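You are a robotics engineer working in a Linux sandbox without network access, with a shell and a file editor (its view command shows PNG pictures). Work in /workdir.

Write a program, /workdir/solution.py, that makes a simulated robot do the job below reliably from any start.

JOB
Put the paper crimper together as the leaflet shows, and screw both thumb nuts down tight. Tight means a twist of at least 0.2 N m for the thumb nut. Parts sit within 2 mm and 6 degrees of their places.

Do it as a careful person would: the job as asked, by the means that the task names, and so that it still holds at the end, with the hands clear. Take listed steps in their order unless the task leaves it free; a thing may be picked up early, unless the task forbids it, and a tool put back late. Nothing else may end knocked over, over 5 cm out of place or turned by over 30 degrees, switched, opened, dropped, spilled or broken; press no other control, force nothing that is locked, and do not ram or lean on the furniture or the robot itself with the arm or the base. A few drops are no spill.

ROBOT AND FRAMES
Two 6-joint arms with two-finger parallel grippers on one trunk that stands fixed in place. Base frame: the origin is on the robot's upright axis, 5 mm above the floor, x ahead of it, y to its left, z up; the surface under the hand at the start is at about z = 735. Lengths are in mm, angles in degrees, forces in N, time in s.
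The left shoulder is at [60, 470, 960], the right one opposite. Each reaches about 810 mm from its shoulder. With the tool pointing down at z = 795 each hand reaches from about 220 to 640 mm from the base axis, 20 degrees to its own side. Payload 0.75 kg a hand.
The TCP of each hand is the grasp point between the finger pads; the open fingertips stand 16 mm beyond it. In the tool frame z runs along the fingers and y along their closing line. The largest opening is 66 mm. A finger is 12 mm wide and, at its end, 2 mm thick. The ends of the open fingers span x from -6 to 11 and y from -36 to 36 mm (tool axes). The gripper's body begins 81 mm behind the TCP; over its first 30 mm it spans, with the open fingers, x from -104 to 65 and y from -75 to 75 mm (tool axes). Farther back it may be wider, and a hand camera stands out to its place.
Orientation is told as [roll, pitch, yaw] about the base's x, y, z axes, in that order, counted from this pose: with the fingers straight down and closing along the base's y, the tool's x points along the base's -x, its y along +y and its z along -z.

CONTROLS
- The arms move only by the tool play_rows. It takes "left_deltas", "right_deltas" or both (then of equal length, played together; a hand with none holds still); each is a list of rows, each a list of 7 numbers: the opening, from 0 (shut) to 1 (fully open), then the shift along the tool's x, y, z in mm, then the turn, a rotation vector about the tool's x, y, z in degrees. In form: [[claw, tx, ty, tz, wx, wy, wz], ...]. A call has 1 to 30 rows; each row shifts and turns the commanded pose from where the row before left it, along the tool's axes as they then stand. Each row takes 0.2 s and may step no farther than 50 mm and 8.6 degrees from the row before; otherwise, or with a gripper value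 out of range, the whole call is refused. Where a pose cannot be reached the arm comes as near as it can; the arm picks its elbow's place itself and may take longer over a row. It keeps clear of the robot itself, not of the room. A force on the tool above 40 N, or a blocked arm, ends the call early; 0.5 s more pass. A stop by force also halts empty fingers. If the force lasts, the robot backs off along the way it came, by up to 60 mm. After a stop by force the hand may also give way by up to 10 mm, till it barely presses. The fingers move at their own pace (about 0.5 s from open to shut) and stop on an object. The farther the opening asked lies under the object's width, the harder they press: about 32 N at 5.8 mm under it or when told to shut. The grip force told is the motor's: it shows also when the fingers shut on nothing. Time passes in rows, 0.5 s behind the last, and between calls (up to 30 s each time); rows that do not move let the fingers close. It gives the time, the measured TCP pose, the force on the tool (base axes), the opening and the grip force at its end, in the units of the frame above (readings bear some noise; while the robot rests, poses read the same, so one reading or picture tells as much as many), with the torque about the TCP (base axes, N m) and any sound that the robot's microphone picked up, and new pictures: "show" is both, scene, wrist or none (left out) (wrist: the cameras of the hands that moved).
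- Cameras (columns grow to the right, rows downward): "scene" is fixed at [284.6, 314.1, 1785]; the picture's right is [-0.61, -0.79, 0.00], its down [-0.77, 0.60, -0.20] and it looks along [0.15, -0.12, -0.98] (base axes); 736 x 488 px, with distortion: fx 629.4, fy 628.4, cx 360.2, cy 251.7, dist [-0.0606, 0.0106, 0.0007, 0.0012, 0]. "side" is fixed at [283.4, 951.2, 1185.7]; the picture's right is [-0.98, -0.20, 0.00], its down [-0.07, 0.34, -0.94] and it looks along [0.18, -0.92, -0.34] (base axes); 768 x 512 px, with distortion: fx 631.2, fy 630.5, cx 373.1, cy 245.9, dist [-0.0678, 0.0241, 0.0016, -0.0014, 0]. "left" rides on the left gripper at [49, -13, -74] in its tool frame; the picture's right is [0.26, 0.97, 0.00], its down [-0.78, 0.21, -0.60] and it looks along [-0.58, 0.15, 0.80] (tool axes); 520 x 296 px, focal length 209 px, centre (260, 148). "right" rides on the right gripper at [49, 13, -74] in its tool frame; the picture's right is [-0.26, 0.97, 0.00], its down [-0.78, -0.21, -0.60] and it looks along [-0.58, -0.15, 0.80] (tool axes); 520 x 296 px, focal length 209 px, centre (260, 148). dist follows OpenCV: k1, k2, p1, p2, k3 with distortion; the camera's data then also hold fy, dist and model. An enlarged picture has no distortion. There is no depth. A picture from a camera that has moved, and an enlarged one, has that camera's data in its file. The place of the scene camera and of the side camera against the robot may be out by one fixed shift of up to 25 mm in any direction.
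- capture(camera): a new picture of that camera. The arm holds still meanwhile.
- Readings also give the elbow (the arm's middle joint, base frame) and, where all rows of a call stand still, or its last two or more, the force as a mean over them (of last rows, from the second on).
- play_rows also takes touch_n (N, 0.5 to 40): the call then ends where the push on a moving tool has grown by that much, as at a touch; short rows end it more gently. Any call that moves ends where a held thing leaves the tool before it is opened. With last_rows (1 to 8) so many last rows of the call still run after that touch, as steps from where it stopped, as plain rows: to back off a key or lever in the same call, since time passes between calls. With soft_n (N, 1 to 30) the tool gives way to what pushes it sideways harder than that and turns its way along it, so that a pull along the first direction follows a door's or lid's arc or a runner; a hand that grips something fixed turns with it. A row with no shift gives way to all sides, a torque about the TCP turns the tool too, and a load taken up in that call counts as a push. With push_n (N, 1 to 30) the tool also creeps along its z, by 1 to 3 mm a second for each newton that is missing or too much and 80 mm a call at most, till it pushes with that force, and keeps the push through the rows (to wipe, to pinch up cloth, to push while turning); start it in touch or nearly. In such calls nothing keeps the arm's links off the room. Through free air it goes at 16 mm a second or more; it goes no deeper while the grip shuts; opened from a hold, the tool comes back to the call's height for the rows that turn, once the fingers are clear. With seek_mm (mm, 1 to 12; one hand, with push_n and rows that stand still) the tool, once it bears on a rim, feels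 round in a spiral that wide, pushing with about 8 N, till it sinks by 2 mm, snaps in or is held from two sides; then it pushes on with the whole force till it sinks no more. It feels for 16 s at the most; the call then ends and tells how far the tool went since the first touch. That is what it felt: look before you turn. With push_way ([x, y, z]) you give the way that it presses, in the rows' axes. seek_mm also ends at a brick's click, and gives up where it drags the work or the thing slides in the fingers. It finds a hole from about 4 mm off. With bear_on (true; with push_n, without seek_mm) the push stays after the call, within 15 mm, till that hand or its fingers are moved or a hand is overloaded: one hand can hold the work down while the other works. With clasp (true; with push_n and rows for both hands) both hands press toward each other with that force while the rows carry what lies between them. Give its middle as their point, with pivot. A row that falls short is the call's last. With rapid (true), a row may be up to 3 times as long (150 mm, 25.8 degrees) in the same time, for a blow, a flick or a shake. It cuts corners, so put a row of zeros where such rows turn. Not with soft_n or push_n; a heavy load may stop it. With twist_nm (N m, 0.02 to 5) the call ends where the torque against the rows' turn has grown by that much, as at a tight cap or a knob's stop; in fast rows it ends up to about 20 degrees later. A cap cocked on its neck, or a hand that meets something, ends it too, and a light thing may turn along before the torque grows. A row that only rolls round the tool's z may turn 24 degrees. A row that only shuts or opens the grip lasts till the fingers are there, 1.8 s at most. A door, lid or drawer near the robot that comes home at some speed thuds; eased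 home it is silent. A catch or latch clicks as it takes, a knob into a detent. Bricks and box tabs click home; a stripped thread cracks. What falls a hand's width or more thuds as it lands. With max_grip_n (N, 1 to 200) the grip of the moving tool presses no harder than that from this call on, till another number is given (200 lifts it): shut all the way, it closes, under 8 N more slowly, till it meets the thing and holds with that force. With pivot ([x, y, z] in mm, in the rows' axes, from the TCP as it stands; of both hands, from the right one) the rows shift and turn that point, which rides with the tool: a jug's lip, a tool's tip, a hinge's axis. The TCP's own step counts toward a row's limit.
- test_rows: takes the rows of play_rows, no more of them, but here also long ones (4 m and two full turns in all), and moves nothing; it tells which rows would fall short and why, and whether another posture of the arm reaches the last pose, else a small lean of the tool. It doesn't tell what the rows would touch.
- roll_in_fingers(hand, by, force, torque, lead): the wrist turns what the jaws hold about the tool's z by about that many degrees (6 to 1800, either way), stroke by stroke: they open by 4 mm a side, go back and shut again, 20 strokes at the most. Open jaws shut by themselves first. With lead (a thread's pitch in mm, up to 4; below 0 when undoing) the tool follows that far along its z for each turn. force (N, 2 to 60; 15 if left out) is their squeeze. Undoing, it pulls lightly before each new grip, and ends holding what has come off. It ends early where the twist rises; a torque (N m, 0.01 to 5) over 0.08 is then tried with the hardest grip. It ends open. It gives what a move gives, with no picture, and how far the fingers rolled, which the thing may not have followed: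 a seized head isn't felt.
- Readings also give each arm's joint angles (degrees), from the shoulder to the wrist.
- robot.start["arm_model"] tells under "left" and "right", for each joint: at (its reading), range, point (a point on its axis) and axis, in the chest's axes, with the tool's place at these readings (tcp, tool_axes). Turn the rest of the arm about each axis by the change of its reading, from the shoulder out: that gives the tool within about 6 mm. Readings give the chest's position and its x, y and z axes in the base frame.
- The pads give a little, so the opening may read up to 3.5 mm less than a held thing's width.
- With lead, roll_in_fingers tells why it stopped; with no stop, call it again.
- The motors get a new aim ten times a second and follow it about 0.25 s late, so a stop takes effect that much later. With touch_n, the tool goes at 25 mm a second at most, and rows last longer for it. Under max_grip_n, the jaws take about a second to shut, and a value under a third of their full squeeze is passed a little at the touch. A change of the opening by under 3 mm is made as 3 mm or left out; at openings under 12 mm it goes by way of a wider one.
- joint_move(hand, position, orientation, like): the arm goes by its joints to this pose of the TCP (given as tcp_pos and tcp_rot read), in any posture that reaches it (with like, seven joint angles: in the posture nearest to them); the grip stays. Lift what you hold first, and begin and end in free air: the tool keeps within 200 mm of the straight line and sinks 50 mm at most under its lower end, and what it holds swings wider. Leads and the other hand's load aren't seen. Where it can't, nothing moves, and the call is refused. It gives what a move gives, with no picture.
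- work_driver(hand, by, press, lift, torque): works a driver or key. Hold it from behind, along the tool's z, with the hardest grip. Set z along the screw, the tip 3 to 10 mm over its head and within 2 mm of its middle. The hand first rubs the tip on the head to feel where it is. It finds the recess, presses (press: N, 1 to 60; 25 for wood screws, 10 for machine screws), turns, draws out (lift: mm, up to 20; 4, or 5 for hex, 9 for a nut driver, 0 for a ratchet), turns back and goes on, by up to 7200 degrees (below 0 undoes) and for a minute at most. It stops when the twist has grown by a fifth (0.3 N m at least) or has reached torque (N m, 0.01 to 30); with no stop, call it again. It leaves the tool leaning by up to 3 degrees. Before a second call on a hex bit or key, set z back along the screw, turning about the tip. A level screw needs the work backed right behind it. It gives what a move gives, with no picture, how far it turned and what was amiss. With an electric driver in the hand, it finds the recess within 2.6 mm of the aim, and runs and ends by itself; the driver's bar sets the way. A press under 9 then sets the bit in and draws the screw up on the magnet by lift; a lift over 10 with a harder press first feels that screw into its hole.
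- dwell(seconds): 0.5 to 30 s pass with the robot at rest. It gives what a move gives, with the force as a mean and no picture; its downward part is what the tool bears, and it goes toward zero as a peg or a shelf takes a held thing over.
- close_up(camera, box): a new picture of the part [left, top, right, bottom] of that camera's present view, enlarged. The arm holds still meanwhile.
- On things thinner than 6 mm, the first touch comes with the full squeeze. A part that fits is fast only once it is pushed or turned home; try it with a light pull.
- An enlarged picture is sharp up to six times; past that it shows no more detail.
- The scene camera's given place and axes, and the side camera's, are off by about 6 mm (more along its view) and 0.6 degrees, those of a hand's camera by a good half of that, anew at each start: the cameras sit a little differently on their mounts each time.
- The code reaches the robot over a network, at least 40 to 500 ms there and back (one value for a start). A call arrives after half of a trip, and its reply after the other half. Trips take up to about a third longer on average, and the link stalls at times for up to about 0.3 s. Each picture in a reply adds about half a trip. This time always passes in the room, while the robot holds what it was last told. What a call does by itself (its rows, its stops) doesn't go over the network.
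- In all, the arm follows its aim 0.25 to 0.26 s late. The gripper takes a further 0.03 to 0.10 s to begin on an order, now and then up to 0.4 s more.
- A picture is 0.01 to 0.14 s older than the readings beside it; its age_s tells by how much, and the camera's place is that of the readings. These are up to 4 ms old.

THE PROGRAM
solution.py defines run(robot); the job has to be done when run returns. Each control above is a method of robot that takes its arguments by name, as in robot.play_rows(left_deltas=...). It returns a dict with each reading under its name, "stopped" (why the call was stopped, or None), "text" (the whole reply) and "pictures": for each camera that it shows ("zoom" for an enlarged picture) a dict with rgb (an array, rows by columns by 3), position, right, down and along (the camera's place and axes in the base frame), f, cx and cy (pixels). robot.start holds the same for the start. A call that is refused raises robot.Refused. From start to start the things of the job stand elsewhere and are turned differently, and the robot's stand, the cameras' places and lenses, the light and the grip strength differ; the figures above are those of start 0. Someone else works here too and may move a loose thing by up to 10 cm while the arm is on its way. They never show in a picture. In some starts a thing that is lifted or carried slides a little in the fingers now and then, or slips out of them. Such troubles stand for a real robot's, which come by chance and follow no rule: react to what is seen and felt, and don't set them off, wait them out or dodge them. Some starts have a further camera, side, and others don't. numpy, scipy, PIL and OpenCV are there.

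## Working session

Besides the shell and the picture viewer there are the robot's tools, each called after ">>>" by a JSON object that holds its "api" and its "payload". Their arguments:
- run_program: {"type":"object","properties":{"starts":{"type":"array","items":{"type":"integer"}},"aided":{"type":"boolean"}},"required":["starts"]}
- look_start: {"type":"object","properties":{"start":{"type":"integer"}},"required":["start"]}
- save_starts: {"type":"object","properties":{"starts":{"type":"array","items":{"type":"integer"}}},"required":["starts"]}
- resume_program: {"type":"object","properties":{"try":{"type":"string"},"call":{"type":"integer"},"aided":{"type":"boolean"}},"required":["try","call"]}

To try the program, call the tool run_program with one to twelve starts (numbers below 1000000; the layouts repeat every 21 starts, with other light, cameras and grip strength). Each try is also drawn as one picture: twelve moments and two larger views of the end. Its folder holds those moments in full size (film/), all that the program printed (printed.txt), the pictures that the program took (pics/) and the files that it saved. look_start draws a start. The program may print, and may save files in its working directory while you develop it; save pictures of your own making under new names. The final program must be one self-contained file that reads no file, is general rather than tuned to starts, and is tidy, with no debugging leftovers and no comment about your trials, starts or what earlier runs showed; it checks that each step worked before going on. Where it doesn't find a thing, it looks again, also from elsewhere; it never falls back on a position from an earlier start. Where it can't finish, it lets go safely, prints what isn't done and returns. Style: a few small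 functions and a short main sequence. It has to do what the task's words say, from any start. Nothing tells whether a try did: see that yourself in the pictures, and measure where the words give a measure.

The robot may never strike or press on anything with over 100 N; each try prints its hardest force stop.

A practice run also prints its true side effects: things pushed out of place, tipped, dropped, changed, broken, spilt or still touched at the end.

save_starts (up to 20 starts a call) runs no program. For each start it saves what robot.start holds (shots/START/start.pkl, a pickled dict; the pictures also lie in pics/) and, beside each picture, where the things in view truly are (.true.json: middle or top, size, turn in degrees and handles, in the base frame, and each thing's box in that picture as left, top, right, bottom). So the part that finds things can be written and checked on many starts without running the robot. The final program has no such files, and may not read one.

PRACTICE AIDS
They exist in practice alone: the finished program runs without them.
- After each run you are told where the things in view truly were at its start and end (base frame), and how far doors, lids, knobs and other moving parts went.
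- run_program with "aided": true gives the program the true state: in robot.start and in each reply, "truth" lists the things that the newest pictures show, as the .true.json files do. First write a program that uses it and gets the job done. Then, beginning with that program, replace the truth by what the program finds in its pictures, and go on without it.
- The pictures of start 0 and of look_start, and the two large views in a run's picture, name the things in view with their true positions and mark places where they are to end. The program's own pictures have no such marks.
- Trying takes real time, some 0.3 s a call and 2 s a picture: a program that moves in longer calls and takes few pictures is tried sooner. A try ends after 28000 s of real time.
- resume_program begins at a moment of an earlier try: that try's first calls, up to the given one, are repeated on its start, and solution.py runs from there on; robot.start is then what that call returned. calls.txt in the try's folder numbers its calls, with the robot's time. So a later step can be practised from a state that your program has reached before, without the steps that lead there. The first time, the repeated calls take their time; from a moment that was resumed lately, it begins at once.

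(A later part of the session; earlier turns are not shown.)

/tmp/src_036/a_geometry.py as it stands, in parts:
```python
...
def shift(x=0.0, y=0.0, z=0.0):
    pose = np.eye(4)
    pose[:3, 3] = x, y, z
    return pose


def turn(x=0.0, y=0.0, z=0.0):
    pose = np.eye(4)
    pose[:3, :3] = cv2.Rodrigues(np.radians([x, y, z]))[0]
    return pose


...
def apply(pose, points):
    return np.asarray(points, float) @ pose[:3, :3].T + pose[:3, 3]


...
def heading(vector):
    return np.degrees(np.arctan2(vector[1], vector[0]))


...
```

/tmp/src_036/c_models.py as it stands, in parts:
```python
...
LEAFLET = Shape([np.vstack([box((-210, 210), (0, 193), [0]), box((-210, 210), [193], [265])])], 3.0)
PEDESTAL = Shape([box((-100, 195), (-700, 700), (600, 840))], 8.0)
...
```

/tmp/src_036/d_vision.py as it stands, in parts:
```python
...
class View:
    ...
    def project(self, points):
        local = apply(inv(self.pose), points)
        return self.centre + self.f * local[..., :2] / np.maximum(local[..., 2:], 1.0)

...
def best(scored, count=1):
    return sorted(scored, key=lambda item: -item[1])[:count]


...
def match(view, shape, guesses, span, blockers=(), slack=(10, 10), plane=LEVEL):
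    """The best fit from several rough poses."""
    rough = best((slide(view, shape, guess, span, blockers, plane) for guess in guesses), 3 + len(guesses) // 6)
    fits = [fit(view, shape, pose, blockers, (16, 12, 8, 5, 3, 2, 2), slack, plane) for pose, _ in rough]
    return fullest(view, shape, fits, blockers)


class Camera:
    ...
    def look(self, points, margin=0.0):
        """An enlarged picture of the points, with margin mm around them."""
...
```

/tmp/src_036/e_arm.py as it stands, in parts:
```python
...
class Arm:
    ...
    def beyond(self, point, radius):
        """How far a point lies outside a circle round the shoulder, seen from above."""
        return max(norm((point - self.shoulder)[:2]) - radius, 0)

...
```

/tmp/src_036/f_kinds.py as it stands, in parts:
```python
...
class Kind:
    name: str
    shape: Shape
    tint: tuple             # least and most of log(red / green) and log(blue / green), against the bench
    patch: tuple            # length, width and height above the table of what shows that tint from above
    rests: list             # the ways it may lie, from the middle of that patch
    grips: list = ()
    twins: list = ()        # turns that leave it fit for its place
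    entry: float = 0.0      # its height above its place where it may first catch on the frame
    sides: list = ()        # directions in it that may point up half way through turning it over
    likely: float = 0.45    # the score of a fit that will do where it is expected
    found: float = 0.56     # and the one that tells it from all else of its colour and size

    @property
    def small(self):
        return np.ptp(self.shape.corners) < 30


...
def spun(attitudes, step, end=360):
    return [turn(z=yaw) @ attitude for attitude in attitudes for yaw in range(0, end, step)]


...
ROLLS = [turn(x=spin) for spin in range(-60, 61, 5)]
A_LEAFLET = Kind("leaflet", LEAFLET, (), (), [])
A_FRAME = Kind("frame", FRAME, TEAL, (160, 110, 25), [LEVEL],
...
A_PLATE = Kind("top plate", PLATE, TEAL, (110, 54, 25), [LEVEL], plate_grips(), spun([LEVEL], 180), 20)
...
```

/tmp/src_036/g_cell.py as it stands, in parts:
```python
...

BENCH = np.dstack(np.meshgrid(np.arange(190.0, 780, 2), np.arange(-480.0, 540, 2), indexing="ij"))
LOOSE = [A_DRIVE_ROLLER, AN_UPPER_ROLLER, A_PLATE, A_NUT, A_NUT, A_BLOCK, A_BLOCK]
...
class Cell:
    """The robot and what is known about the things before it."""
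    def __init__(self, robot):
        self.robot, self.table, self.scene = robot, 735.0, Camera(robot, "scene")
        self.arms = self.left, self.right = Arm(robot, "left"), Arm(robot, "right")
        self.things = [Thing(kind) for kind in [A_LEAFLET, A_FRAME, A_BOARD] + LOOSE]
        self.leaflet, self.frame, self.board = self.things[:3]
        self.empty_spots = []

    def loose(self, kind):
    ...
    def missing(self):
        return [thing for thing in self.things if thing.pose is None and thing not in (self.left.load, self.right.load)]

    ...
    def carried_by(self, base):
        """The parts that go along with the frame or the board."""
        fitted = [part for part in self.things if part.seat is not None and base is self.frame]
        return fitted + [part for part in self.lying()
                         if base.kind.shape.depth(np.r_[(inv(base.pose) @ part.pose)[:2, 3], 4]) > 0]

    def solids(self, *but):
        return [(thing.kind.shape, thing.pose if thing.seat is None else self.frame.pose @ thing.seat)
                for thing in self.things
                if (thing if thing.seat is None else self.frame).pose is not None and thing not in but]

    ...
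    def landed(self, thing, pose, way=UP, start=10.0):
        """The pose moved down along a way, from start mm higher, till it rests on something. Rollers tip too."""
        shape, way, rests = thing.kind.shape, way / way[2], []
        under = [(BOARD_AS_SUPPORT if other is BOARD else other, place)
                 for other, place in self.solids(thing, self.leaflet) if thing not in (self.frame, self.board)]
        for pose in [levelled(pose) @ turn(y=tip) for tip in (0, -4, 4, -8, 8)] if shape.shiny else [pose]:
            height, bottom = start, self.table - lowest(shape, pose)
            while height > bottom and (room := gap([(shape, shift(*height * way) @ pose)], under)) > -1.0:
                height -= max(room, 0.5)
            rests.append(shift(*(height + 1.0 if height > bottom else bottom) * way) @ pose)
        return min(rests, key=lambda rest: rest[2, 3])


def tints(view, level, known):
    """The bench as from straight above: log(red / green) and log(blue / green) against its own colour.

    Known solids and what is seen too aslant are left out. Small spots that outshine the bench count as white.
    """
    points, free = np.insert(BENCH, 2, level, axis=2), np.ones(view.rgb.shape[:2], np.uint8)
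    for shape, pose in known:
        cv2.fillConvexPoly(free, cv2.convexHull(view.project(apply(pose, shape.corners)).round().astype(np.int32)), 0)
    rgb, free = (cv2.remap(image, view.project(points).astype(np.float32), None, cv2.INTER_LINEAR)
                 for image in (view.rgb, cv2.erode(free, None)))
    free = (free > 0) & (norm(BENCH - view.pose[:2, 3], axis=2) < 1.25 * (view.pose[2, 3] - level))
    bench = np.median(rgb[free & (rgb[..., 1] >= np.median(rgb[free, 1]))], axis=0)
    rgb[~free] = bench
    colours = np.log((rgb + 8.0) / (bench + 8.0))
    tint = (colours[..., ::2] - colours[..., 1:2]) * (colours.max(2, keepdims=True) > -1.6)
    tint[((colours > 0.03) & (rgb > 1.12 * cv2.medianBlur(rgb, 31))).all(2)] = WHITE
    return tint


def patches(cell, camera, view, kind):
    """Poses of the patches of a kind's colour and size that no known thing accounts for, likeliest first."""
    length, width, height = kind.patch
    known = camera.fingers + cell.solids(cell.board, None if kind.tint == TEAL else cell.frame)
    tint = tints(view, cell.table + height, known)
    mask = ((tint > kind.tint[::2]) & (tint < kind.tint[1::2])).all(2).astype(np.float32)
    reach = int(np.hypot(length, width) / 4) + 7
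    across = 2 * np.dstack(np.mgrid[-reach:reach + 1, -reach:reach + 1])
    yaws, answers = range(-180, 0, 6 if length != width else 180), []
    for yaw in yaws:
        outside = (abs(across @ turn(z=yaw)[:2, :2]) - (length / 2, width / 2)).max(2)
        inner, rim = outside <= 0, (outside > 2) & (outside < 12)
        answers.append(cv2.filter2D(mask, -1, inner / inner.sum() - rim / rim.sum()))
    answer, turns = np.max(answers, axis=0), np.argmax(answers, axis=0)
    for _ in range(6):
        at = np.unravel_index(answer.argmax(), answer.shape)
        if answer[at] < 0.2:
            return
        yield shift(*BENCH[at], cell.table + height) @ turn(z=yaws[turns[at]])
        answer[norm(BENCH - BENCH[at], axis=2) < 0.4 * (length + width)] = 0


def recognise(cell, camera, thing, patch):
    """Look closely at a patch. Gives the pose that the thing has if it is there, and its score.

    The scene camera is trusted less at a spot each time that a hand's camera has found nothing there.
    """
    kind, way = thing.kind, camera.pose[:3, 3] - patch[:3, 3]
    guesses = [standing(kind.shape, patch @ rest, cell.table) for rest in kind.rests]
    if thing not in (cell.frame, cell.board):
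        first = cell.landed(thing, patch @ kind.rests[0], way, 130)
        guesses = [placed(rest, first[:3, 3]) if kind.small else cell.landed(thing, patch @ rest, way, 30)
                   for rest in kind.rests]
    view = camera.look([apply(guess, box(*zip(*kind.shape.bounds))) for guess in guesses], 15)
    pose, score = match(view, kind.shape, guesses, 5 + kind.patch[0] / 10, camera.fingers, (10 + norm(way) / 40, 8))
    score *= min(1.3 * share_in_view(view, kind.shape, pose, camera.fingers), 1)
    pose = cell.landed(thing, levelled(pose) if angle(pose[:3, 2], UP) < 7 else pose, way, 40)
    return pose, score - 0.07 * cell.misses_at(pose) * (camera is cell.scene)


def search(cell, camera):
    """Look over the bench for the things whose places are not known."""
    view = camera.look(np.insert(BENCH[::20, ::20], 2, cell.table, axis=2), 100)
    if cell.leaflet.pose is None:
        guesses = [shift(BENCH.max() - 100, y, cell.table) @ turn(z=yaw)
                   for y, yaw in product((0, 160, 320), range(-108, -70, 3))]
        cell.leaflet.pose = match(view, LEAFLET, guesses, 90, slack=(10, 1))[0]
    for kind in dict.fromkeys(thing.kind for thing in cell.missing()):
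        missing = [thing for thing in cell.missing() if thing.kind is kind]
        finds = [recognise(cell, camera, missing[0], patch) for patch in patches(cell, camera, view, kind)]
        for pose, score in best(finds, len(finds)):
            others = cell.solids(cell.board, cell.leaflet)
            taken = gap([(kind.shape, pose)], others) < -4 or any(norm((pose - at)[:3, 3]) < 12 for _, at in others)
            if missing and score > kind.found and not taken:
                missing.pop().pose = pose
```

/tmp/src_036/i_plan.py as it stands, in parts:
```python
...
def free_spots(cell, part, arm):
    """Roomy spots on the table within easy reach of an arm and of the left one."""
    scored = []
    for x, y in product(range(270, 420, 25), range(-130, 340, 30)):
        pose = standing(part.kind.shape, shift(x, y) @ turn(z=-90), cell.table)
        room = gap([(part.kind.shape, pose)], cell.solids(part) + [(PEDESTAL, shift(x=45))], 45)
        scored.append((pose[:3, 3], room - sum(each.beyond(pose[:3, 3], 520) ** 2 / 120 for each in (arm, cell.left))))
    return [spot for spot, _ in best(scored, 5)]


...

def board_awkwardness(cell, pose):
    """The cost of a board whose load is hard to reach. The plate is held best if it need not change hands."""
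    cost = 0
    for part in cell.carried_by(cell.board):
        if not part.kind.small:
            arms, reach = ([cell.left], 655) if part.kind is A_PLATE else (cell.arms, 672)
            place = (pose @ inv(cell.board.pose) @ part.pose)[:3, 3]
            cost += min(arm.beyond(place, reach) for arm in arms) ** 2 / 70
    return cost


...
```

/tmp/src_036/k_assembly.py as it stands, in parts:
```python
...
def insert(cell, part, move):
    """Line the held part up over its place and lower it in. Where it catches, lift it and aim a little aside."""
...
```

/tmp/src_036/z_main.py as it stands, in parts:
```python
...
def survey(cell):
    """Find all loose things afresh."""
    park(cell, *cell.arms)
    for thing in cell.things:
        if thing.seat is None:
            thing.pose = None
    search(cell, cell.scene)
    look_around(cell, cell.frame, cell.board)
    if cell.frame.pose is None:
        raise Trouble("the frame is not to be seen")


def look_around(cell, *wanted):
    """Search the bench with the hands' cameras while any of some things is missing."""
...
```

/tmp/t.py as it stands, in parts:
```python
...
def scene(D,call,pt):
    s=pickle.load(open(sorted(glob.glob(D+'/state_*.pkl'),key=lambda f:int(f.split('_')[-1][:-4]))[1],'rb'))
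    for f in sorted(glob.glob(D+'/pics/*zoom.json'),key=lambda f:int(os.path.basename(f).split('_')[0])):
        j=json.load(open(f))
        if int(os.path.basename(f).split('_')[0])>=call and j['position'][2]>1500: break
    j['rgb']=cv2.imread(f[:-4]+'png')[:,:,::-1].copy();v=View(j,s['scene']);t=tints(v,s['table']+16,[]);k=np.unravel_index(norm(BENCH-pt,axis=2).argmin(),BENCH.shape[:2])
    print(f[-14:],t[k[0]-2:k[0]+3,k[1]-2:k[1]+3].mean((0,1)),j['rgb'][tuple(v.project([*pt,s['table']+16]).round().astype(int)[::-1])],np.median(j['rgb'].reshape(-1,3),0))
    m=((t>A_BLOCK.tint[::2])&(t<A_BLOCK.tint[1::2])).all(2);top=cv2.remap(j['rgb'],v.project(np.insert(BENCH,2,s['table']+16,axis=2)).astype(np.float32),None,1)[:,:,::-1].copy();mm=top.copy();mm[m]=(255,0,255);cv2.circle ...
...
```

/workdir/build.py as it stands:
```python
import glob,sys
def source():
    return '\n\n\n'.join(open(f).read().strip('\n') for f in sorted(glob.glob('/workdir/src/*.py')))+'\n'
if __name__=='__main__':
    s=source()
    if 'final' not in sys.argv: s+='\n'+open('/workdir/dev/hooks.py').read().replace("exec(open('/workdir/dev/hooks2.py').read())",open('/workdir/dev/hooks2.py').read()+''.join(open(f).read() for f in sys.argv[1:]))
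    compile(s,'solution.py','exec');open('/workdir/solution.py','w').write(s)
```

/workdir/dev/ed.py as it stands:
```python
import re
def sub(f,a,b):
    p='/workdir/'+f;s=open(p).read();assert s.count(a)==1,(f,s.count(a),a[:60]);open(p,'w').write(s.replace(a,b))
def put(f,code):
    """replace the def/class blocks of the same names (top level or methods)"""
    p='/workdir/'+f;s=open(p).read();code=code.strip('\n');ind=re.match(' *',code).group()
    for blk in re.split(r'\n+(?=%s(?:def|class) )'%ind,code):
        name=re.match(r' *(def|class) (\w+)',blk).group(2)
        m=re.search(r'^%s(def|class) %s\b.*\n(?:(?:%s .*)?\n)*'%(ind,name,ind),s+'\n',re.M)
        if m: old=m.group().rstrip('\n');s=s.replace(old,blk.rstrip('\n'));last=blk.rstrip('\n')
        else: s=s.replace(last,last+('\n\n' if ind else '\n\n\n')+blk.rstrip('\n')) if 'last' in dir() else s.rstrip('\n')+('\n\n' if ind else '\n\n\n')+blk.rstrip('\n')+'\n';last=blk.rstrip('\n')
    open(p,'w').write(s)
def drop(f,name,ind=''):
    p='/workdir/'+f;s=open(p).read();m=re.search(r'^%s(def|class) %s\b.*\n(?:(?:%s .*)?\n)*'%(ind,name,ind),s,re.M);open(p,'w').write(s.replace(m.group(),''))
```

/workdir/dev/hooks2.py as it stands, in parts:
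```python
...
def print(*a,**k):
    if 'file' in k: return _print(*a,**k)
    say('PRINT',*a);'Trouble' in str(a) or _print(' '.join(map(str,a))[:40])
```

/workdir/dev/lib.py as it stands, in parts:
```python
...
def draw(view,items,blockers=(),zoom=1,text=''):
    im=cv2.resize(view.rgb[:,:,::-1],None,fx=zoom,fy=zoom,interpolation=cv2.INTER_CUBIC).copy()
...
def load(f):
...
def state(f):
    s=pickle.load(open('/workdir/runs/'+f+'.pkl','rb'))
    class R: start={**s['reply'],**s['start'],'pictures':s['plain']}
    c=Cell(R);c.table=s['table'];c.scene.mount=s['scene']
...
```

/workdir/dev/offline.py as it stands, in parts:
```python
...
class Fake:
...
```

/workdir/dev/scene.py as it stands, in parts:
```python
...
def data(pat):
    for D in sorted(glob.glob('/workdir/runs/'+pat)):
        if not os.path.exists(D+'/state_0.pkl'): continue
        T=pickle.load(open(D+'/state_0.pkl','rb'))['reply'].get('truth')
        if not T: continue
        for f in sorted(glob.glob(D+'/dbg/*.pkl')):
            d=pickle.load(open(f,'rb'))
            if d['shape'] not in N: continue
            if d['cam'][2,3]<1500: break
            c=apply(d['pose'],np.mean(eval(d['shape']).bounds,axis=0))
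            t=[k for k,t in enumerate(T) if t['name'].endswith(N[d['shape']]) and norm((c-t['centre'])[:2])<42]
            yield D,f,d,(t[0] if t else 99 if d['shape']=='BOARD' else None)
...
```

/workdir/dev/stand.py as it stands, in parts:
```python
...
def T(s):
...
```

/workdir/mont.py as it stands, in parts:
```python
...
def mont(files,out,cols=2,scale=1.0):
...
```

View /workdir/v/a.png

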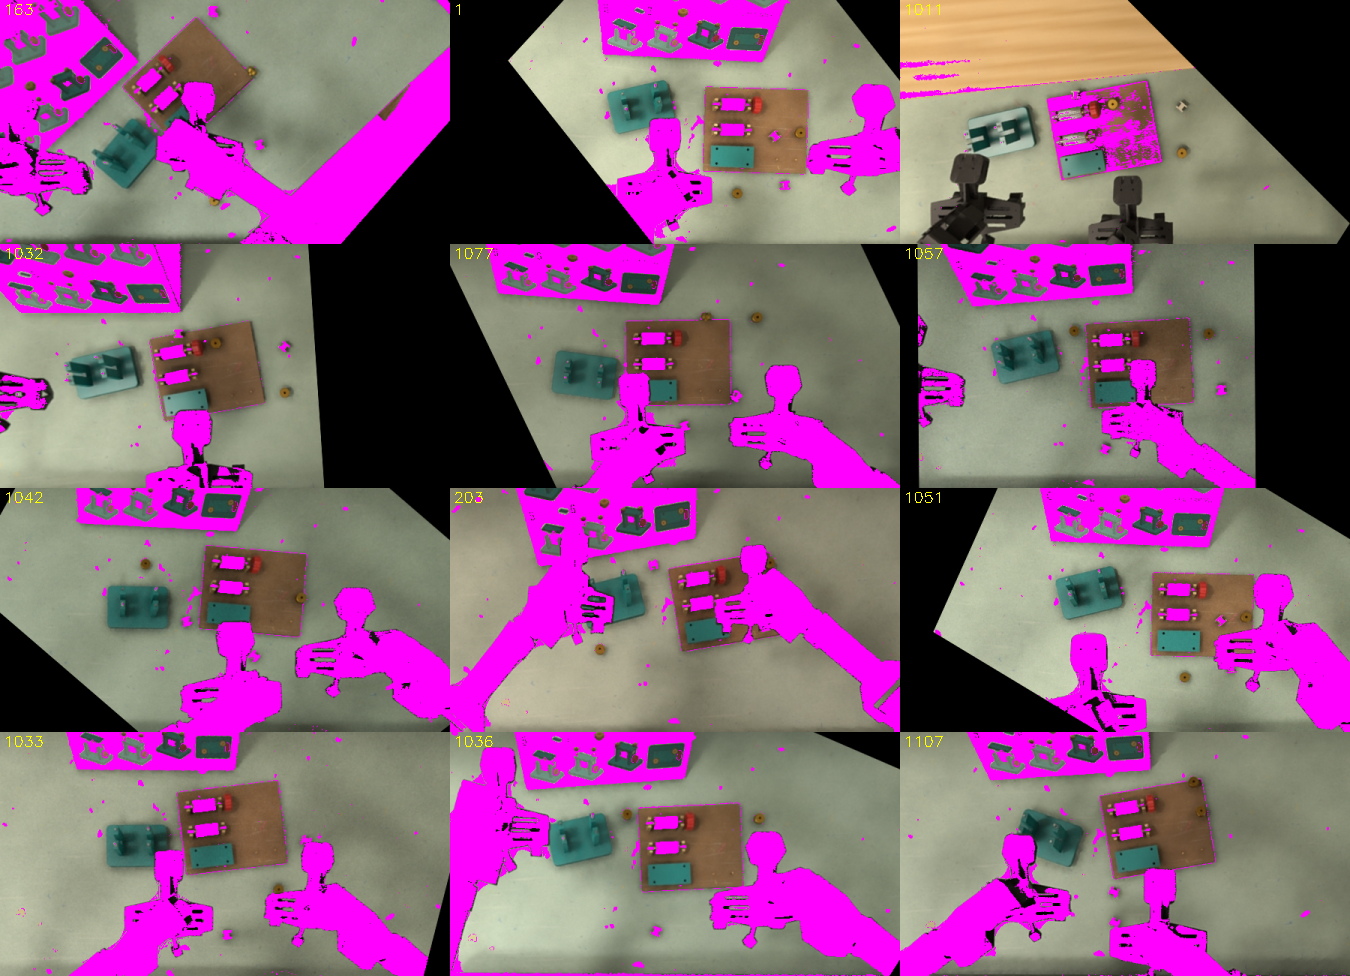

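```bash
cd /workdir/dev && cat > srch.py <<'E'
import os,sys
os.environ['OMP_NUM_THREADS']='1';os.environ['OPENBLAS_NUM_THREADS']='1'
import lib
from offline import *
from stand import T
cv2.setNumThreads(1)
if sys.argv[1]=='old':
    for f in sorted(glob.glob('/tmp/src_036/*.py')): exec(compile(open(f).read(),f,'exec'),lib.__dict__)
LF=pickle.load(open('/tmp/leaf.pkl','rb'));R={};rec=lib.recognise;log=[]
def spy(c,cam,t,p):
    r=rec(c,cam,t,p);log.append((t.kind.name,*r));return r
lib.recognise=spy
for n in (eval(sys.argv[2]) if len(sys.argv)>2 else sorted(map(int,os.listdir('../shots')))):
    t=time.time();log=[];c=lib.Cell(Fake(n));lib.search(c,c.scene)
    R[n]=dict(things=[(x.kind.name,x.pose,None if x.pose is None else apply(x.pose,np.mean(x.kind.shape.bounds,axis=0))) for x in c.things],log=log,t=time.time()-t)
    pickle.dump(R,open(f'/tmp/srch_{sys.argv[1]}.pkl','wb'))
E
cat > srch2.py <<'E'
from lib import *
from stand import T
from collections import Counter
LF=pickle.load(open('/tmp/leaf.pkl','rb'))
def leaf(n):
    f=lambda s:np.array([t for t in T(s) if t['name']=='crimper frame'][0]['centre'][:2])
    return np.median([LF[k][0][:2,3] for k in LF if k%21==n%21 and norm(f(k)-f(n))<5],axis=0)
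def judge(n,r):
    o={}
    for name,p,m in r['things']:
        if p is None: v='-'
        elif name=='leaflet': v='' if norm(p[:2,3]-leaf(n))<45 else 'X'
        else: v='' if min([norm((m-q['centre'])[:2]) for q in T(n) if q['name'].endswith(name)],default=0)<42 else 'X'
        o[name]=''.join(sorted(o.get(name,'')+v))
    return o
if __name__=='__main__':
  A,B=(pickle.load(open(f'/tmp/srch_{k}.pkl','rb')) for k in sys.argv[1:3]);S=[n for n in A if n in B];C=[Counter(),Counter()]
  for n in S:
    a,b=judge(n,A[n]),judge(n,B[n])
    for c,j in zip(C,(a,b)): c.update(k.split()[0]+x for k,v in j.items() for x in v)
    if a!=b or 'X' in str(b.values()): print(n,{k:(a[k],b[k]) for k in a if a[k]!=b[k] or 'X' in b[k]})
  print(len(S),[np.mean([X[n]['t'] for n in S]).round(1) for X in(A,B)]);[print(sorted(c.items())) for c in C]
E
python - <<'E'
from ed import *
sub('src/g_cell.py','np.arange(190.0, 780, 2), np.arange(-480.0, 540, 2)','np.arange(190.0, 830, 2), np.arange(-560.0, 600, 2)')
sub('src/g_cell.py','''    if cell.leaflet.pose is None:
        guesses = [shift(BENCH.max() - 100, y, cell.table) @ turn(z=yaw)
                   for y, yaw in product((0, 160, 320), range(-108, -70, 3))]
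        cell.leaflet.pose = match(view, LEAFLET, guesses, 90, slack=(10, 1))[0]
''','')
sub('src/g_cell.py','''    bench = np.median(rgb[free & (rgb[..., 1] >= np.median(rgb[free, 1]))], axis=0)
    rgb[~free] = bench
''','''    rgb[~free] = bench = commonest(rgb[free & (rgb[..., 1] >= np.percentile(rgb[free, 1], 75) / 2)])
''')
sub('src/g_cell.py','''def tints(''','''def commonest(colours):
    """The mean of the colours that have about the commonest hue."""
    hues = np.diff(np.log(colours + 8.0))
    values, counts = np.unique((hues[::20] * 25).round() / 25, axis=0, return_counts=True)
    return colours[norm(hues - values[counts.argmax()], axis=1) < 0.06].mean(0)


def tints(''')
sub('src/g_cell.py','''    if thing not in (cell.frame, cell.board):
        first''','''    if kind in LOOSE:
        first''')
sub('src/g_cell.py','if thing not in (self.frame, self.board)]','if thing.kind in LOOSE]')
sub('src/f_kinds.py','Kind("leaflet", LEAFLET, (), (), [])','Kind("leaflet", LEAFLET, (0.03, 0.3, -0.05, 0.3), (420, 24, 16), spun([turn(z=-3) @ shift(y=-12)], 3, 7),\n                 found=0.2)')
E
(timeout 570 python srch.py old > /tmp/o1 2>&1 &); timeout 570 python srch.py new; cat /tmp/o1; python srch2.py old new
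```

```text
1 {'bearing block': ('X', 'X')}
3 {'bearing block': ('X', '-')}
10 {'bearing block': ('', '-')}
12 {'bearing block': ('X', 'X')}
13 {'bearing block': ('', '-')}
17 {'bearing block': ('X', 'X')}
163 {'leaflet': ('X', '')}
203 {'bearing block': ('-', 'X')}
217 {'leaflet': ('X', '')}
219 {'bearing block': ('', '-')}
1011 {'leaflet': ('X', 'X'), 'frame': ('', '-'), 'parts board': ('', '-'), 'drive roller': ('', '-'), 'upper roller': ('', '-'), 'thumb nut': ('', '-'), 'bearing block': ('', '-')}
52 [np.float64(10.1), np.float64(10.9)]
[('bearing-', 14), ('bearingX', 4), ('drive-', 1), ('frame-', 5), ('leafletX', 3), ('parts-', 10), ('thumb-', 19), ('top-', 15), ('upper-', 4)]
[('bearing-', 18), ('bearingX', 4), ('drive-', 2), ('frame-', 6), ('leafletX', 1), ('parts-', 11), ('thumb-', 20), ('top-', 15), ('upper-', 5)]
```

```bash
cd /workdir/dev && python - <<'E'
from ed import *
drop('src/g_cell.py','commonest')
sub('src/g_cell.py','''    rgb[~free] = bench = commonest(rgb[free & (rgb[..., 1] >= np.percentile(rgb[free, 1], 75) / 2)])
''','''    greenness = (rgb[..., 1] + 8.0) / (rgb[..., 0] + 8.0)
    mat = rgb[free & (abs(greenness - np.percentile(greenness[free], 70)) < 0.08)]
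    rgb[~free] = bench = np.median(mat[mat[:, 1] >= np.median(mat[:, 1])], axis=0)
''')
E
cat > pst.py <<'E'
# patch stage only: rank of true things among the patches, on parked views of aided dev runs
import os,sys
os.environ['OMP_NUM_THREADS']='1';os.environ['OPENBLAS_NUM_THREADS']='1'
import lib
from lib import *
from collections import Counter,defaultdict
cv2.setNumThreads(1)
if sys.argv[1]=='old':
    for f in sorted(glob.glob('/tmp/src_036/*.py')): exec(compile(open(f).read(),f,'exec'),lib.__dict__)
C=defaultdict(Counter);N=0
for D in sorted(glob.glob('/workdir/runs/0[23]*')):
    if not os.path.exists(D+'/state_0.pkl'): continue
    s=pickle.load(open(D+'/state_0.pkl','rb'));T=s['reply'].get('truth');F=sorted(glob.glob(D+'/dbg/*LEAFLET.pkl'))
    if not T or not F: continue
    d=load(F[0]);T=d.get('truth') or T
    class R: start={**s['reply'],**s['start'],'pictures':s['plain']}
    c=lib.Cell(R);N+=1;view=d['view']
    if sys.argv[1]!='old':
        P=list(lib.patches(c,c.scene,view,lib.A_LEAFLET));r=[k for k,p in enumerate(P) if norm((p@shift(y=-12)-d['pose'])[:2,3])<45];C['leaf'][r[0] if r else 9]+=1
        if not r: print(D,d['pose'][:2,3],d['score'],[p[:2,3] for p in P])
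    c.leaflet.pose=d['pose']
    for kind in dict.fromkeys(t.kind for t in c.things[1:]):
        P=list(lib.patches(c,c.scene,view,kind));mine=[t for t in c.things if t.kind is kind]
        for t,x in zip([t for t in T if t['name'].endswith(kind.name)],mine):
            r=[k for k,p in enumerate(P) if norm(p[:2,3]-t['centre'][:2])<(85 if 'drive' in kind.name else 42)];C[kind.name][r[0] if r else 9]+=1
            if r:
                G=[g for g in (pickle.load(open(f,'rb')) for f in sorted(glob.glob(D+'/dbg/0[0-4]*.pkl'))) if g['cam'][2,3]>1500 and getattr(lib,str(g['shape']),0) is kind.shape and norm(g['pose'][:2,3]-t['centre'][:2])<42]
                if G: x.pose=G[0]['pose']
            else: print(D[-12:],kind.name,end='; ')
print(N)
for k in C: print(k,sorted(C[k].items()))
E
(timeout 570 python pst.py old > /tmp/o1 2>&1 &); timeout 570 python pst.py new; cat /tmp/o1
```

```text
/workdir/runs/029_start119 [636.01 163.09] 0.4864182541099517 [array([710., 174.]), array([672., 348.]), array([736., -20.]), array([812., 462.])]
029_start119 bearing block; /workdir/runs/032_start119 [636.01 163.09] 0.4864182541099517 [array([710., 174.]), array([672., 348.]), array([736., -20.]), array([812., 462.])]
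032_start119 bearing block; 74
leaf [(0, 69), (1, 1), (4, 2), (9, 2)]
frame [(0, 74)]
parts board [(0, 27)]
drive roller [(0, 74)]
upper roller [(0, 73), (1, 1)]
top plate [(0, 74)]
thumb nut [(0, 75), (1, 73)]
bearing block [(0, 62), (1, 55), (2, 20), (3, 3), (4, 6), (9, 2)]
029_start119 bearing block; 032_start119 bearing block; 74
frame [(0, 74)]
parts board [(0, 27)]
drive roller [(0, 74)]
upper roller [(0, 74)]
top plate [(0, 74)]
thumb nut [(0, 75), (1, 73)]
bearing block [(0, 67), (1, 57), (2, 17), (3, 3), (4, 2), (9, 2)]
```

```bash
cd /workdir/dev && python - <<'E'
from ed import *
sub('src/g_cell.py','    for _ in range(6):\n        at =','    for _ in range(9):\n        at =')
E
cat > leaf2.py <<'E'
import os
os.environ['OMP_NUM_THREADS']='1';os.environ['OPENBLAS_NUM_THREADS']='1'
from offline import *
from srch2 import leaf
cv2.setNumThreads(1)
A=[]
for n in sorted(map(int,os.listdir('../shots')))[int(sys.argv[1])::2]:
    c=Cell(Fake(n));view=c.scene.look(np.insert(BENCH[::20,::20],2,735,axis=2),100)
    F=[recognise(c,c.scene,c.leaflet,p) for p in patches(c,c.scene,view,A_LEAFLET)];L=leaf(n)
    t=max([s for p,s in F if norm(p[:2,3]-L)<45],default=0);f=max([(s,*p[:2,3],heading(p[:,0])) for p,s in F if norm(p[:2,3]-L)>=45],default=(0,));A.append((t,f[0]))
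    if t<f[0]+.05: print(n,L,round(t,2),np.round(f,2))
A=np.array(A);print(np.sort(A[:,0])[:10],-np.sort(-A[:,1])[:10])
E
(timeout 570 python leaf2.py 0 > /tmp/o1 2>&1 &); timeout 560 python leaf2.py 1; sleep 10; cat /tmp/o1
```

```text
1011 [651.2  324.51] 0 [  0.54 429.62 118.51 -84.04]
1019 [655.01 170.08] 0.31 [  0.3  649.93 284.75 -87.51]
1055 [670.5  219.18] 0.48 [   0.44  376.53  -33.98 -179.82]
1080 [699.89 288.19] 0 [  0.49 727.22 184.51 -84.58]
1099 [686.7  178.53] 0 [  0.48 711.3   70.67 -85.46]
[0.   0.   0.   0.31 0.38 0.38 0.39 0.48 0.52 0.53] [0.63 0.54 0.53 0.52 0.51 0.51 0.5  0.5  0.49 0.48]
1092 [690.49 247.98] 0.52 [  0.55 688.96  58.72 -91.01]
[0.52 0.54 0.54 0.54 0.56 0.56 0.56 0.56 0.57 0.58] [0.6  0.59 0.58 0.57 0.55 0.55 0.54 0.53 0.53 0.51]
```

```bash
cd /workdir/dev && python - <<'E'
from ed import *
sub('src/g_cell.py','def tints(view, level, known):','def tints(view, level, known, darkest):')
sub('src/g_cell.py','keepdims=True) > -1.6)','keepdims=True) > np.log(darkest))')
sub('src/g_cell.py','Known solids and what is seen too aslant are left out. Small spots that outshine the bench count as white.','Known solids and what is too dark or too aslant are left out. Small spots that outshine the bench count as white.')
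sub('src/g_cell.py','cell.table + height, known)','cell.table + height, known, kind.darkest)')
sub('src/f_kinds.py','''    likely: float''','''    darkest: float = 0.2    # its least brightness against the bench
    likely: float''')
sub('src/f_kinds.py','''(420, 24, 16), spun([turn(z=-3) @ shift(y=-12)], 3, 7),
                 found=0.2)''','''(420, 24, 16),
                 spun([turn(z=-3) @ shift(x, -12) for x in (-80, 0, 80)], 3, 7), darkest=0.6, found=0.3)''')
E
(timeout 570 python leaf2.py 0 > /tmp/o1 2>&1 &); timeout 560 python leaf2.py 1; sleep 10; cat /tmp/o1
```

```text
1011 [651.2  324.51] 0 [  0.44 416.36 256.8  -84.06]
1019 [655.01 170.08] 0.33 [  0.4  699.76 -40.15 -87.56]
1093 [690.72 -17.16] 0.57 [  0.59 704.56  81.42 -91.57]
[0.   0.33 0.42 0.42 0.5  0.51 0.52 0.56 0.56 0.56] [0.65 0.65 0.64 0.64 0.63 0.63 0.59 0.57 0.56 0.53]
[0.51 0.55 0.58 0.58 0.59 0.59 0.59 0.59 0.59 0.61] [0.66 0.64 0.64 0.64 0.63 0.63 0.61 0.61 0.61 0.6 ]
```

```bash
cd /workdir/dev && python - <<'E'
from offline import *
ims=[]
for n in (1011,1019,1093):
    c=Cell(Fake(n));view=c.scene.look(np.insert(BENCH[::20,::20],2,735,axis=2),100)
    t=tints(view,751,[],.6);m=((t>(0.03,-0.05))&(t<(0.3,0.3))).all(2)
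    im=cv2.remap(view.rgb,view.project(np.insert(BENCH,2,751,axis=2)).astype(np.float32),None,1)[:,:,::-1].copy();im[m]=(255,0,255)
    ims.append(im[::-1,::-1].copy());P=list(patches(c,c.scene,view,A_LEAFLET));F=[recognise(c,c.scene,c.leaflet,p) for p in P]
    print([(p[:2,3],round(heading(p[:,0])),round(f[1],2)) for p,f in zip(P,F)]);ims.append(cv2.resize(draw(view,[(LEAFLET,p) for p,s in best(F,2)]),(580,385)))
mont(ims,'/workdir/v/a.png',2)
E
```

```text
[(array([454., 260.]), -84, np.float64(0.44))]
[(array([660., 172.]), -84, np.float64(0.33)), (array([668.,  -6.]), -90, np.float64(0.4)), (array([648., 350.]), -84, np.float64(0.26))]
[(array([706., -26.]), -90, np.float64(0.57)), (array([ 706., -204.]), -90, np.float64(0.59)), (array([708., 152.]), -90, np.float64(0.59))]
```

View /workdir/v/a.png

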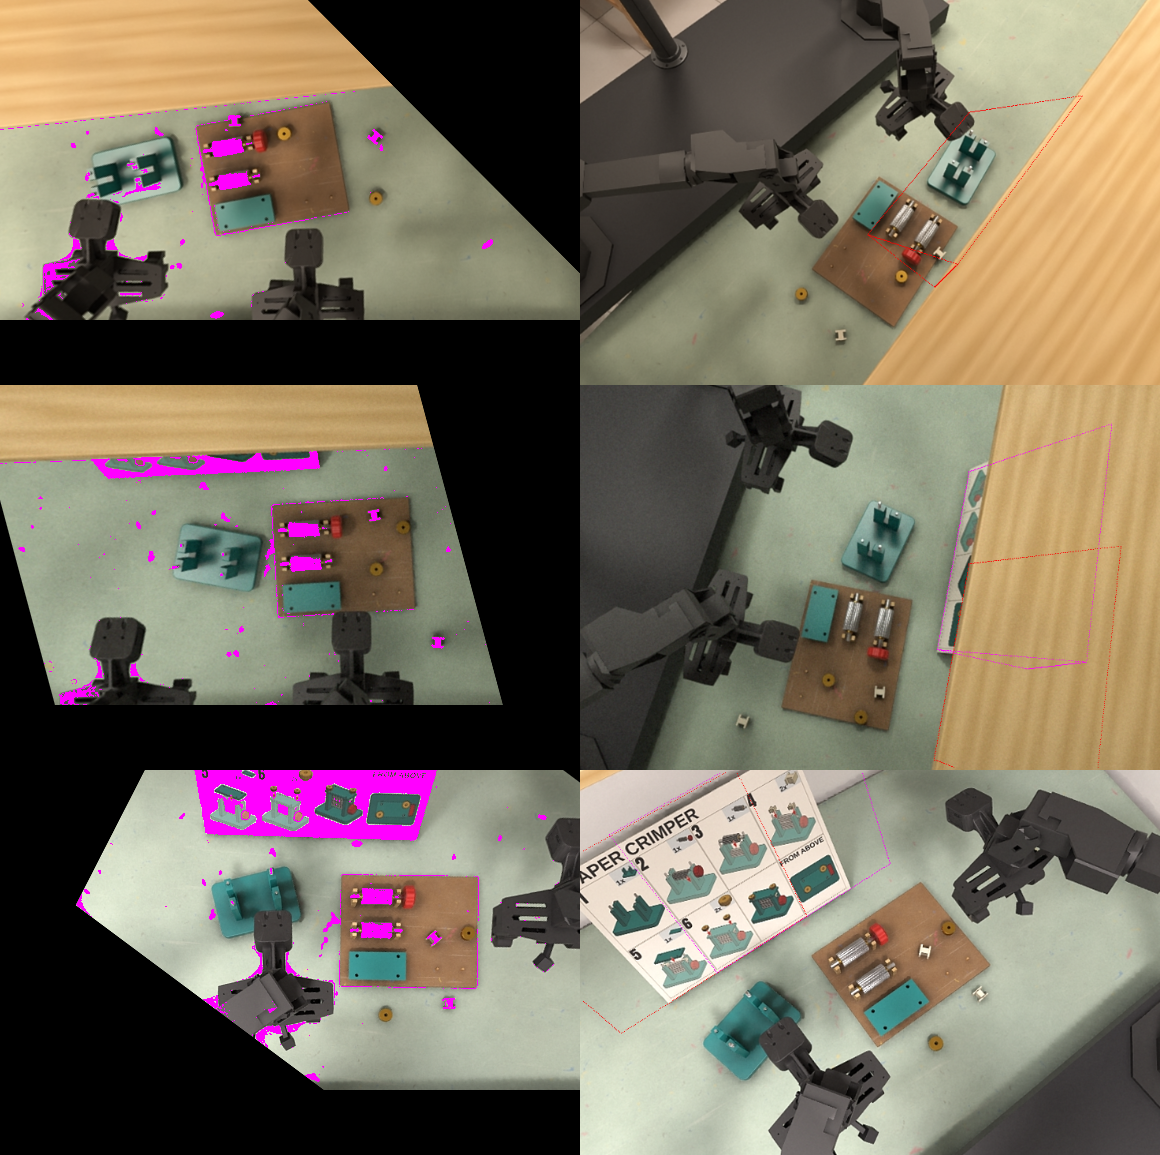

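```bash
cd /workdir/dev && python - <<'E'
from ed import *
sub('src/g_cell.py','if answer[at] < 0.2:','if answer[at] < kind.faintest:')
sub('src/f_kinds.py','''    likely: float''','''    faintest: float = 0.2   # how much more of that tint its patch has than what is round it, at the least
    likely: float''')
sub('src/f_kinds.py','''(420, 24, 16),
                 spun([turn(z=-3) @ shift(x, -12) for x in (-80, 0, 80)], 3, 7), darkest=0.6, found=0.3)''','''(420, 24, 16),
                 spun([turn(z=-3) @ shift(y=-12)], 3, 7), darkest=0.5, faintest=0.45, found=0.2)''')
E
cat > leaf3.py <<'E'
import os
os.environ['OMP_NUM_THREADS']='1';os.environ['OPENBLAS_NUM_THREADS']='1'
from offline import *
from srch2 import leaf
cv2.setNumThreads(1);A=[];K=replace(A_LEAFLET,faintest=.2)
for n in sorted(map(int,os.listdir('../shots')))[int(sys.argv[1])::2]:
    c=Cell(Fake(n));view=c.scene.look(np.insert(BENCH[::20,::20],2,735,axis=2),100);g=patches(c,c.scene,view,K);L=leaf(n);F=[]
    for p in g:
        l=g.gi_frame.f_locals;q,s=recognise(c,c.scene,c.leaflet,p);F.append((l['answer'][l['at']],s,norm(q[:2,3]-L)))
    A.append((n,np.array(F)))
pickle.dump(A,open(f'/tmp/l3_{sys.argv[1]}.pkl','wb'))
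E
(timeout 570 python leaf3.py 0 > /tmp/o1 2>&1 &); timeout 560 python leaf3.py 1; sleep 10; python - <<'E'
import pickle,numpy as np
np.set_printoptions(precision=2,suppress=True,linewidth=170)
A=sum((pickle.load(open(f'/tmp/l3_{k}.pkl','rb')) for k in (0,1)),[])
print('first',np.sort([F[0,0] for n,F in A if len(F)])[:14],np.median([F[0,0] for n,F in A if len(F)]));print('second',-np.sort([-F[1,0] for n,F in A if len(F)>1])[:14])
for n,F in A:
    if not len(F) or F[0,2]>45 or (F[:,0]>.45).any() and F[F[:,0]>.45][F[F[:,0]>.45][:,1].argmax(),2]>45: print(n,F[:3].tolist())
E
```

```text
first [0.22 0.41 0.44 0.45 0.46 0.47 0.47 0.48 0.48 0.48 0.48 0.48 0.48 0.49] 0.6018670797348022
second [0.7  0.58 0.53 0.53 0.52 0.51 0.5  0.49 0.48 0.48 0.48 0.47 0.47 0.47]
1050 [[0.5552095174789429, 0.5002284267485074, 109.78807962445153], [0.32343512773513794, 0.21841808119106834, 447.8517930418529], [0.299952894449234, 0.34503298783023933, 249.07536704696682]]
1011 [[0.22135408222675323, 0.4362181355084745, 243.23415080324423]]
1025 [[0.9149824976921082, 0.2618755428016615, 553.0568748127512], [0.6995492577552795, 0.30687881968783537, 493.7668100703597], [0.5261251330375671, 0.7018427940194214, 29.76986562775075]]
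1027 [[0.5980875492095947, 0.047963145812884855, 896.6811545668414], [0.4943235516548157, 0.6727093370955306, 14.511322497218366], [0.4077056348323822, 0.35439839609511115, 201.92149759329024]]
1034 [[0.5784830451011658, 0.4295114285883599, 119.4230573966196], [0.3446706533432007, 0.44854581133931737, 99.28276317142273], [0.310442179441452, 0.13348762380638904, 297.3061221392137]]
1053 [[0.5274907350540161, 0.42982896769016027, 224.25963665201763], [0.5104889869689941, 0.6636515376557689, 9.763033496096783], [0.2990752160549164, 0.28948312107116103, 228.71529847209922]]
```

```bash
cd /workdir/dev && python - <<'E'
from ed import *
sub('src/f_kinds.py','faintest=0.45','faintest=0.35')
sub('src/g_cell.py','''        self.empty_spots = []
''','''        self.empty_spots, self.unknown = [], np.zeros(BENCH.shape[:2], bool)
''')
sub('src/g_cell.py','''    """Look over the bench for the things whose places are not known."""''','''    """Look over the bench for the things whose places are not known, and note where else it is not bare."""''')
sub('src/g_cell.py','''                missing.pop().pose = pose
''','''                missing.pop().pose = pose
    if camera is cell.scene:
        cell.unknown = norm(tints(view, cell.table, cell.solids(), 0.01), axis=2) > 0.08
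''')
sub('src/i_plan.py','''[(PEDESTAL, shift(x=45))], 45)
''','''[(PEDESTAL, shift(x=45))], 45)
        room -= 300 * max(cell.unknown[norm(BENCH - (x, y), axis=2) < 65].mean() - 0.12, 0)
''')
put('src/i_plan.py','''
def board_awkwardness(cell, pose):
    """The cost of a board whose load is hard to reach. The plate is held best if it need not change hands."""
    cost = 0
    for part in cell.carried_by(cell.board):
        arms, reach = ([cell.left], 655) if part.kind is A_PLATE else (cell.arms, 690 if part.kind.small else 672)
        place = (pose @ inv(cell.board.pose) @ part.pose)[:3, 3]
        cost += min(arm.beyond(place, reach) for arm in arms) ** 2 / 70
    return cost
''')
sub('src/z_main.py','look_around(cell, cell.frame, cell.board)','look_around(cell, cell.frame, cell.board, cell.leaflet)')
E
python - <<'E'
from offline import *
ims=[]
for n in (163,1011,1051,1033):
    c=Cell(Fake(n));search(c,c.scene);im=(c.unknown[::-1,::-1]*255).astype(np.uint8);ims.append(cv2.cvtColor(im,cv2.COLOR_GRAY2BGR))
    t=time.time();print([s[:2] for s in free_spots(c,c.things[-1],c.right)],time.time()-t)
mont(ims,'/workdir/v/a.png',2)
E
cat pt.sh; tail -20 plantest.py
```

```text
[array([270.,  20.]), array([270., -10.]), array([270.,  50.]), array([295.,  20.]), array([270., -40.])] 0.43279457092285156
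[array([295.,  80.]), array([320.,  80.]), array([320.,  50.]), array([320., -70.]), array([ 295., -100.])] 0.4493389129638672
[array([345., -10.]), array([370., -10.]), array([320., -10.]), array([345.,  20.]), array([295., -70.])] 0.43454456329345703
[array([295., -10.]), array([320., -10.]), array([295.,  20.]), array([295., -40.]), array([345., -10.])] 0.46302318572998047
cd /workdir/dev; export OMP_NUM_THREADS=1 OPENBLAS_NUM_THREADS=1; (timeout 400 python plantest.py 0 1 2 3 4 5 6 7 8 9 > /tmp/p1.txt 2>&1 &  timeout 400 python plantest.py 10 11 12 13 14 15 16 17 18 19 > /tmp/p2.txt 2>&1; wait); cat /tmp/p1.txt /tmp/p2.txt
if __name__=='__main__':
  for n in map(int,sys.argv[1:]):
    c=world(n);t0=time.time();o=''
    for th,aw in((c.frame,frame_awkwardness),(c.board,board_awkwardness)):
        D=handiest_way(c,th,aw)
        if D is None: o+='- ';continue
        o+=f'{D[:2,3].round().astype(int)}'+''.join(f'{m.arm.name[0]}{m.cost:.0f}' for m in slides(c,th,D))+' ';th.slid_from=(th.pose,)
        for x in [x for x in c.things if gap([(th.kind.shape,th.pose)],[(x.kind.shape,x.pose)])<=3]: x.pose=D@x.pose
    for kind,seat in STEPS:
        part=c.loose(kind)[0];o+='| '+kind.name.split()[-1][0]+' '
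        for _ in range(5):
            try: m=plan(c,part,seat)
            except Trouble: o+='NONE ';break
            a=angle(-(part.pose@inv(m.grip.hold))[:3,2],UP);b=angle(-(m.target@inv(m.grip.hold))[:3,2],UP);o+=f'{m.arm.name[0].upper()}{a:.0f}>{b:.0f}({m.cost:.0f}) '
            if m.final: break
            part.pose=c.landed(part,m.target)
        part.seat=seat
    if c.board.slid_from:
        back=(c.board.slid_from[0]-c.board.pose)[:2,3];o+='back '+''.join(f'{m.arm.name[0]}{m.cost:.0f}w{m.grip.width}' for m in slides(c,c.board,shift(*back-15*unit(back))))
    print(n,f'{time.time()-t0:.0f}s',o,flush=True)
```

View /workdir/v/a.png

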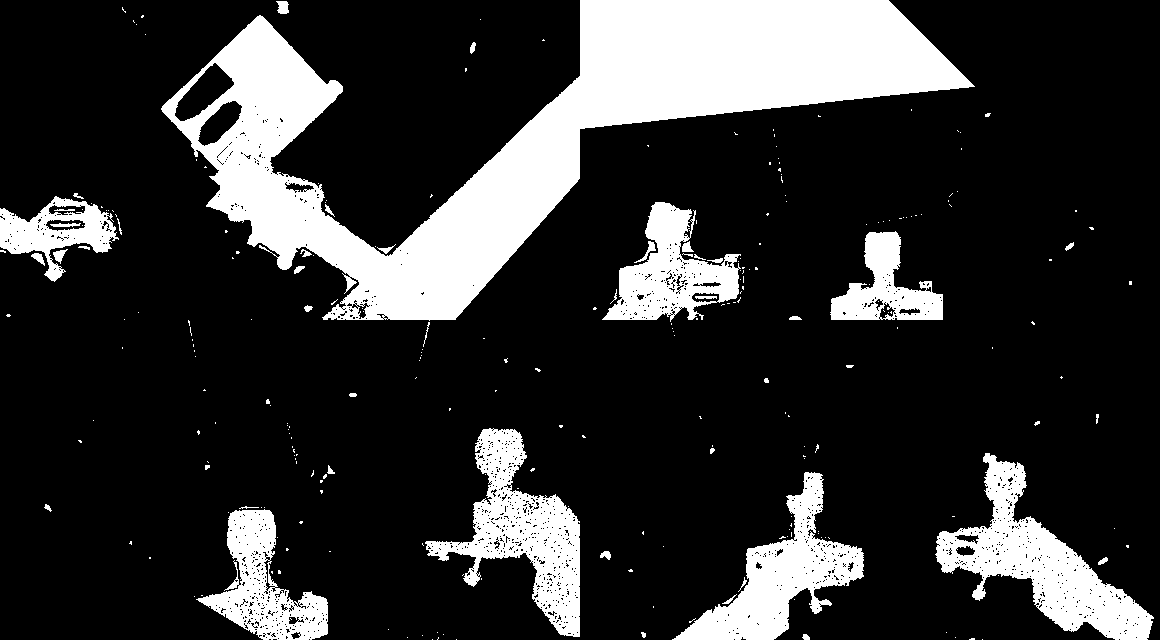

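```bash
cd /workdir && python build.py
```

```text
(no output)
```

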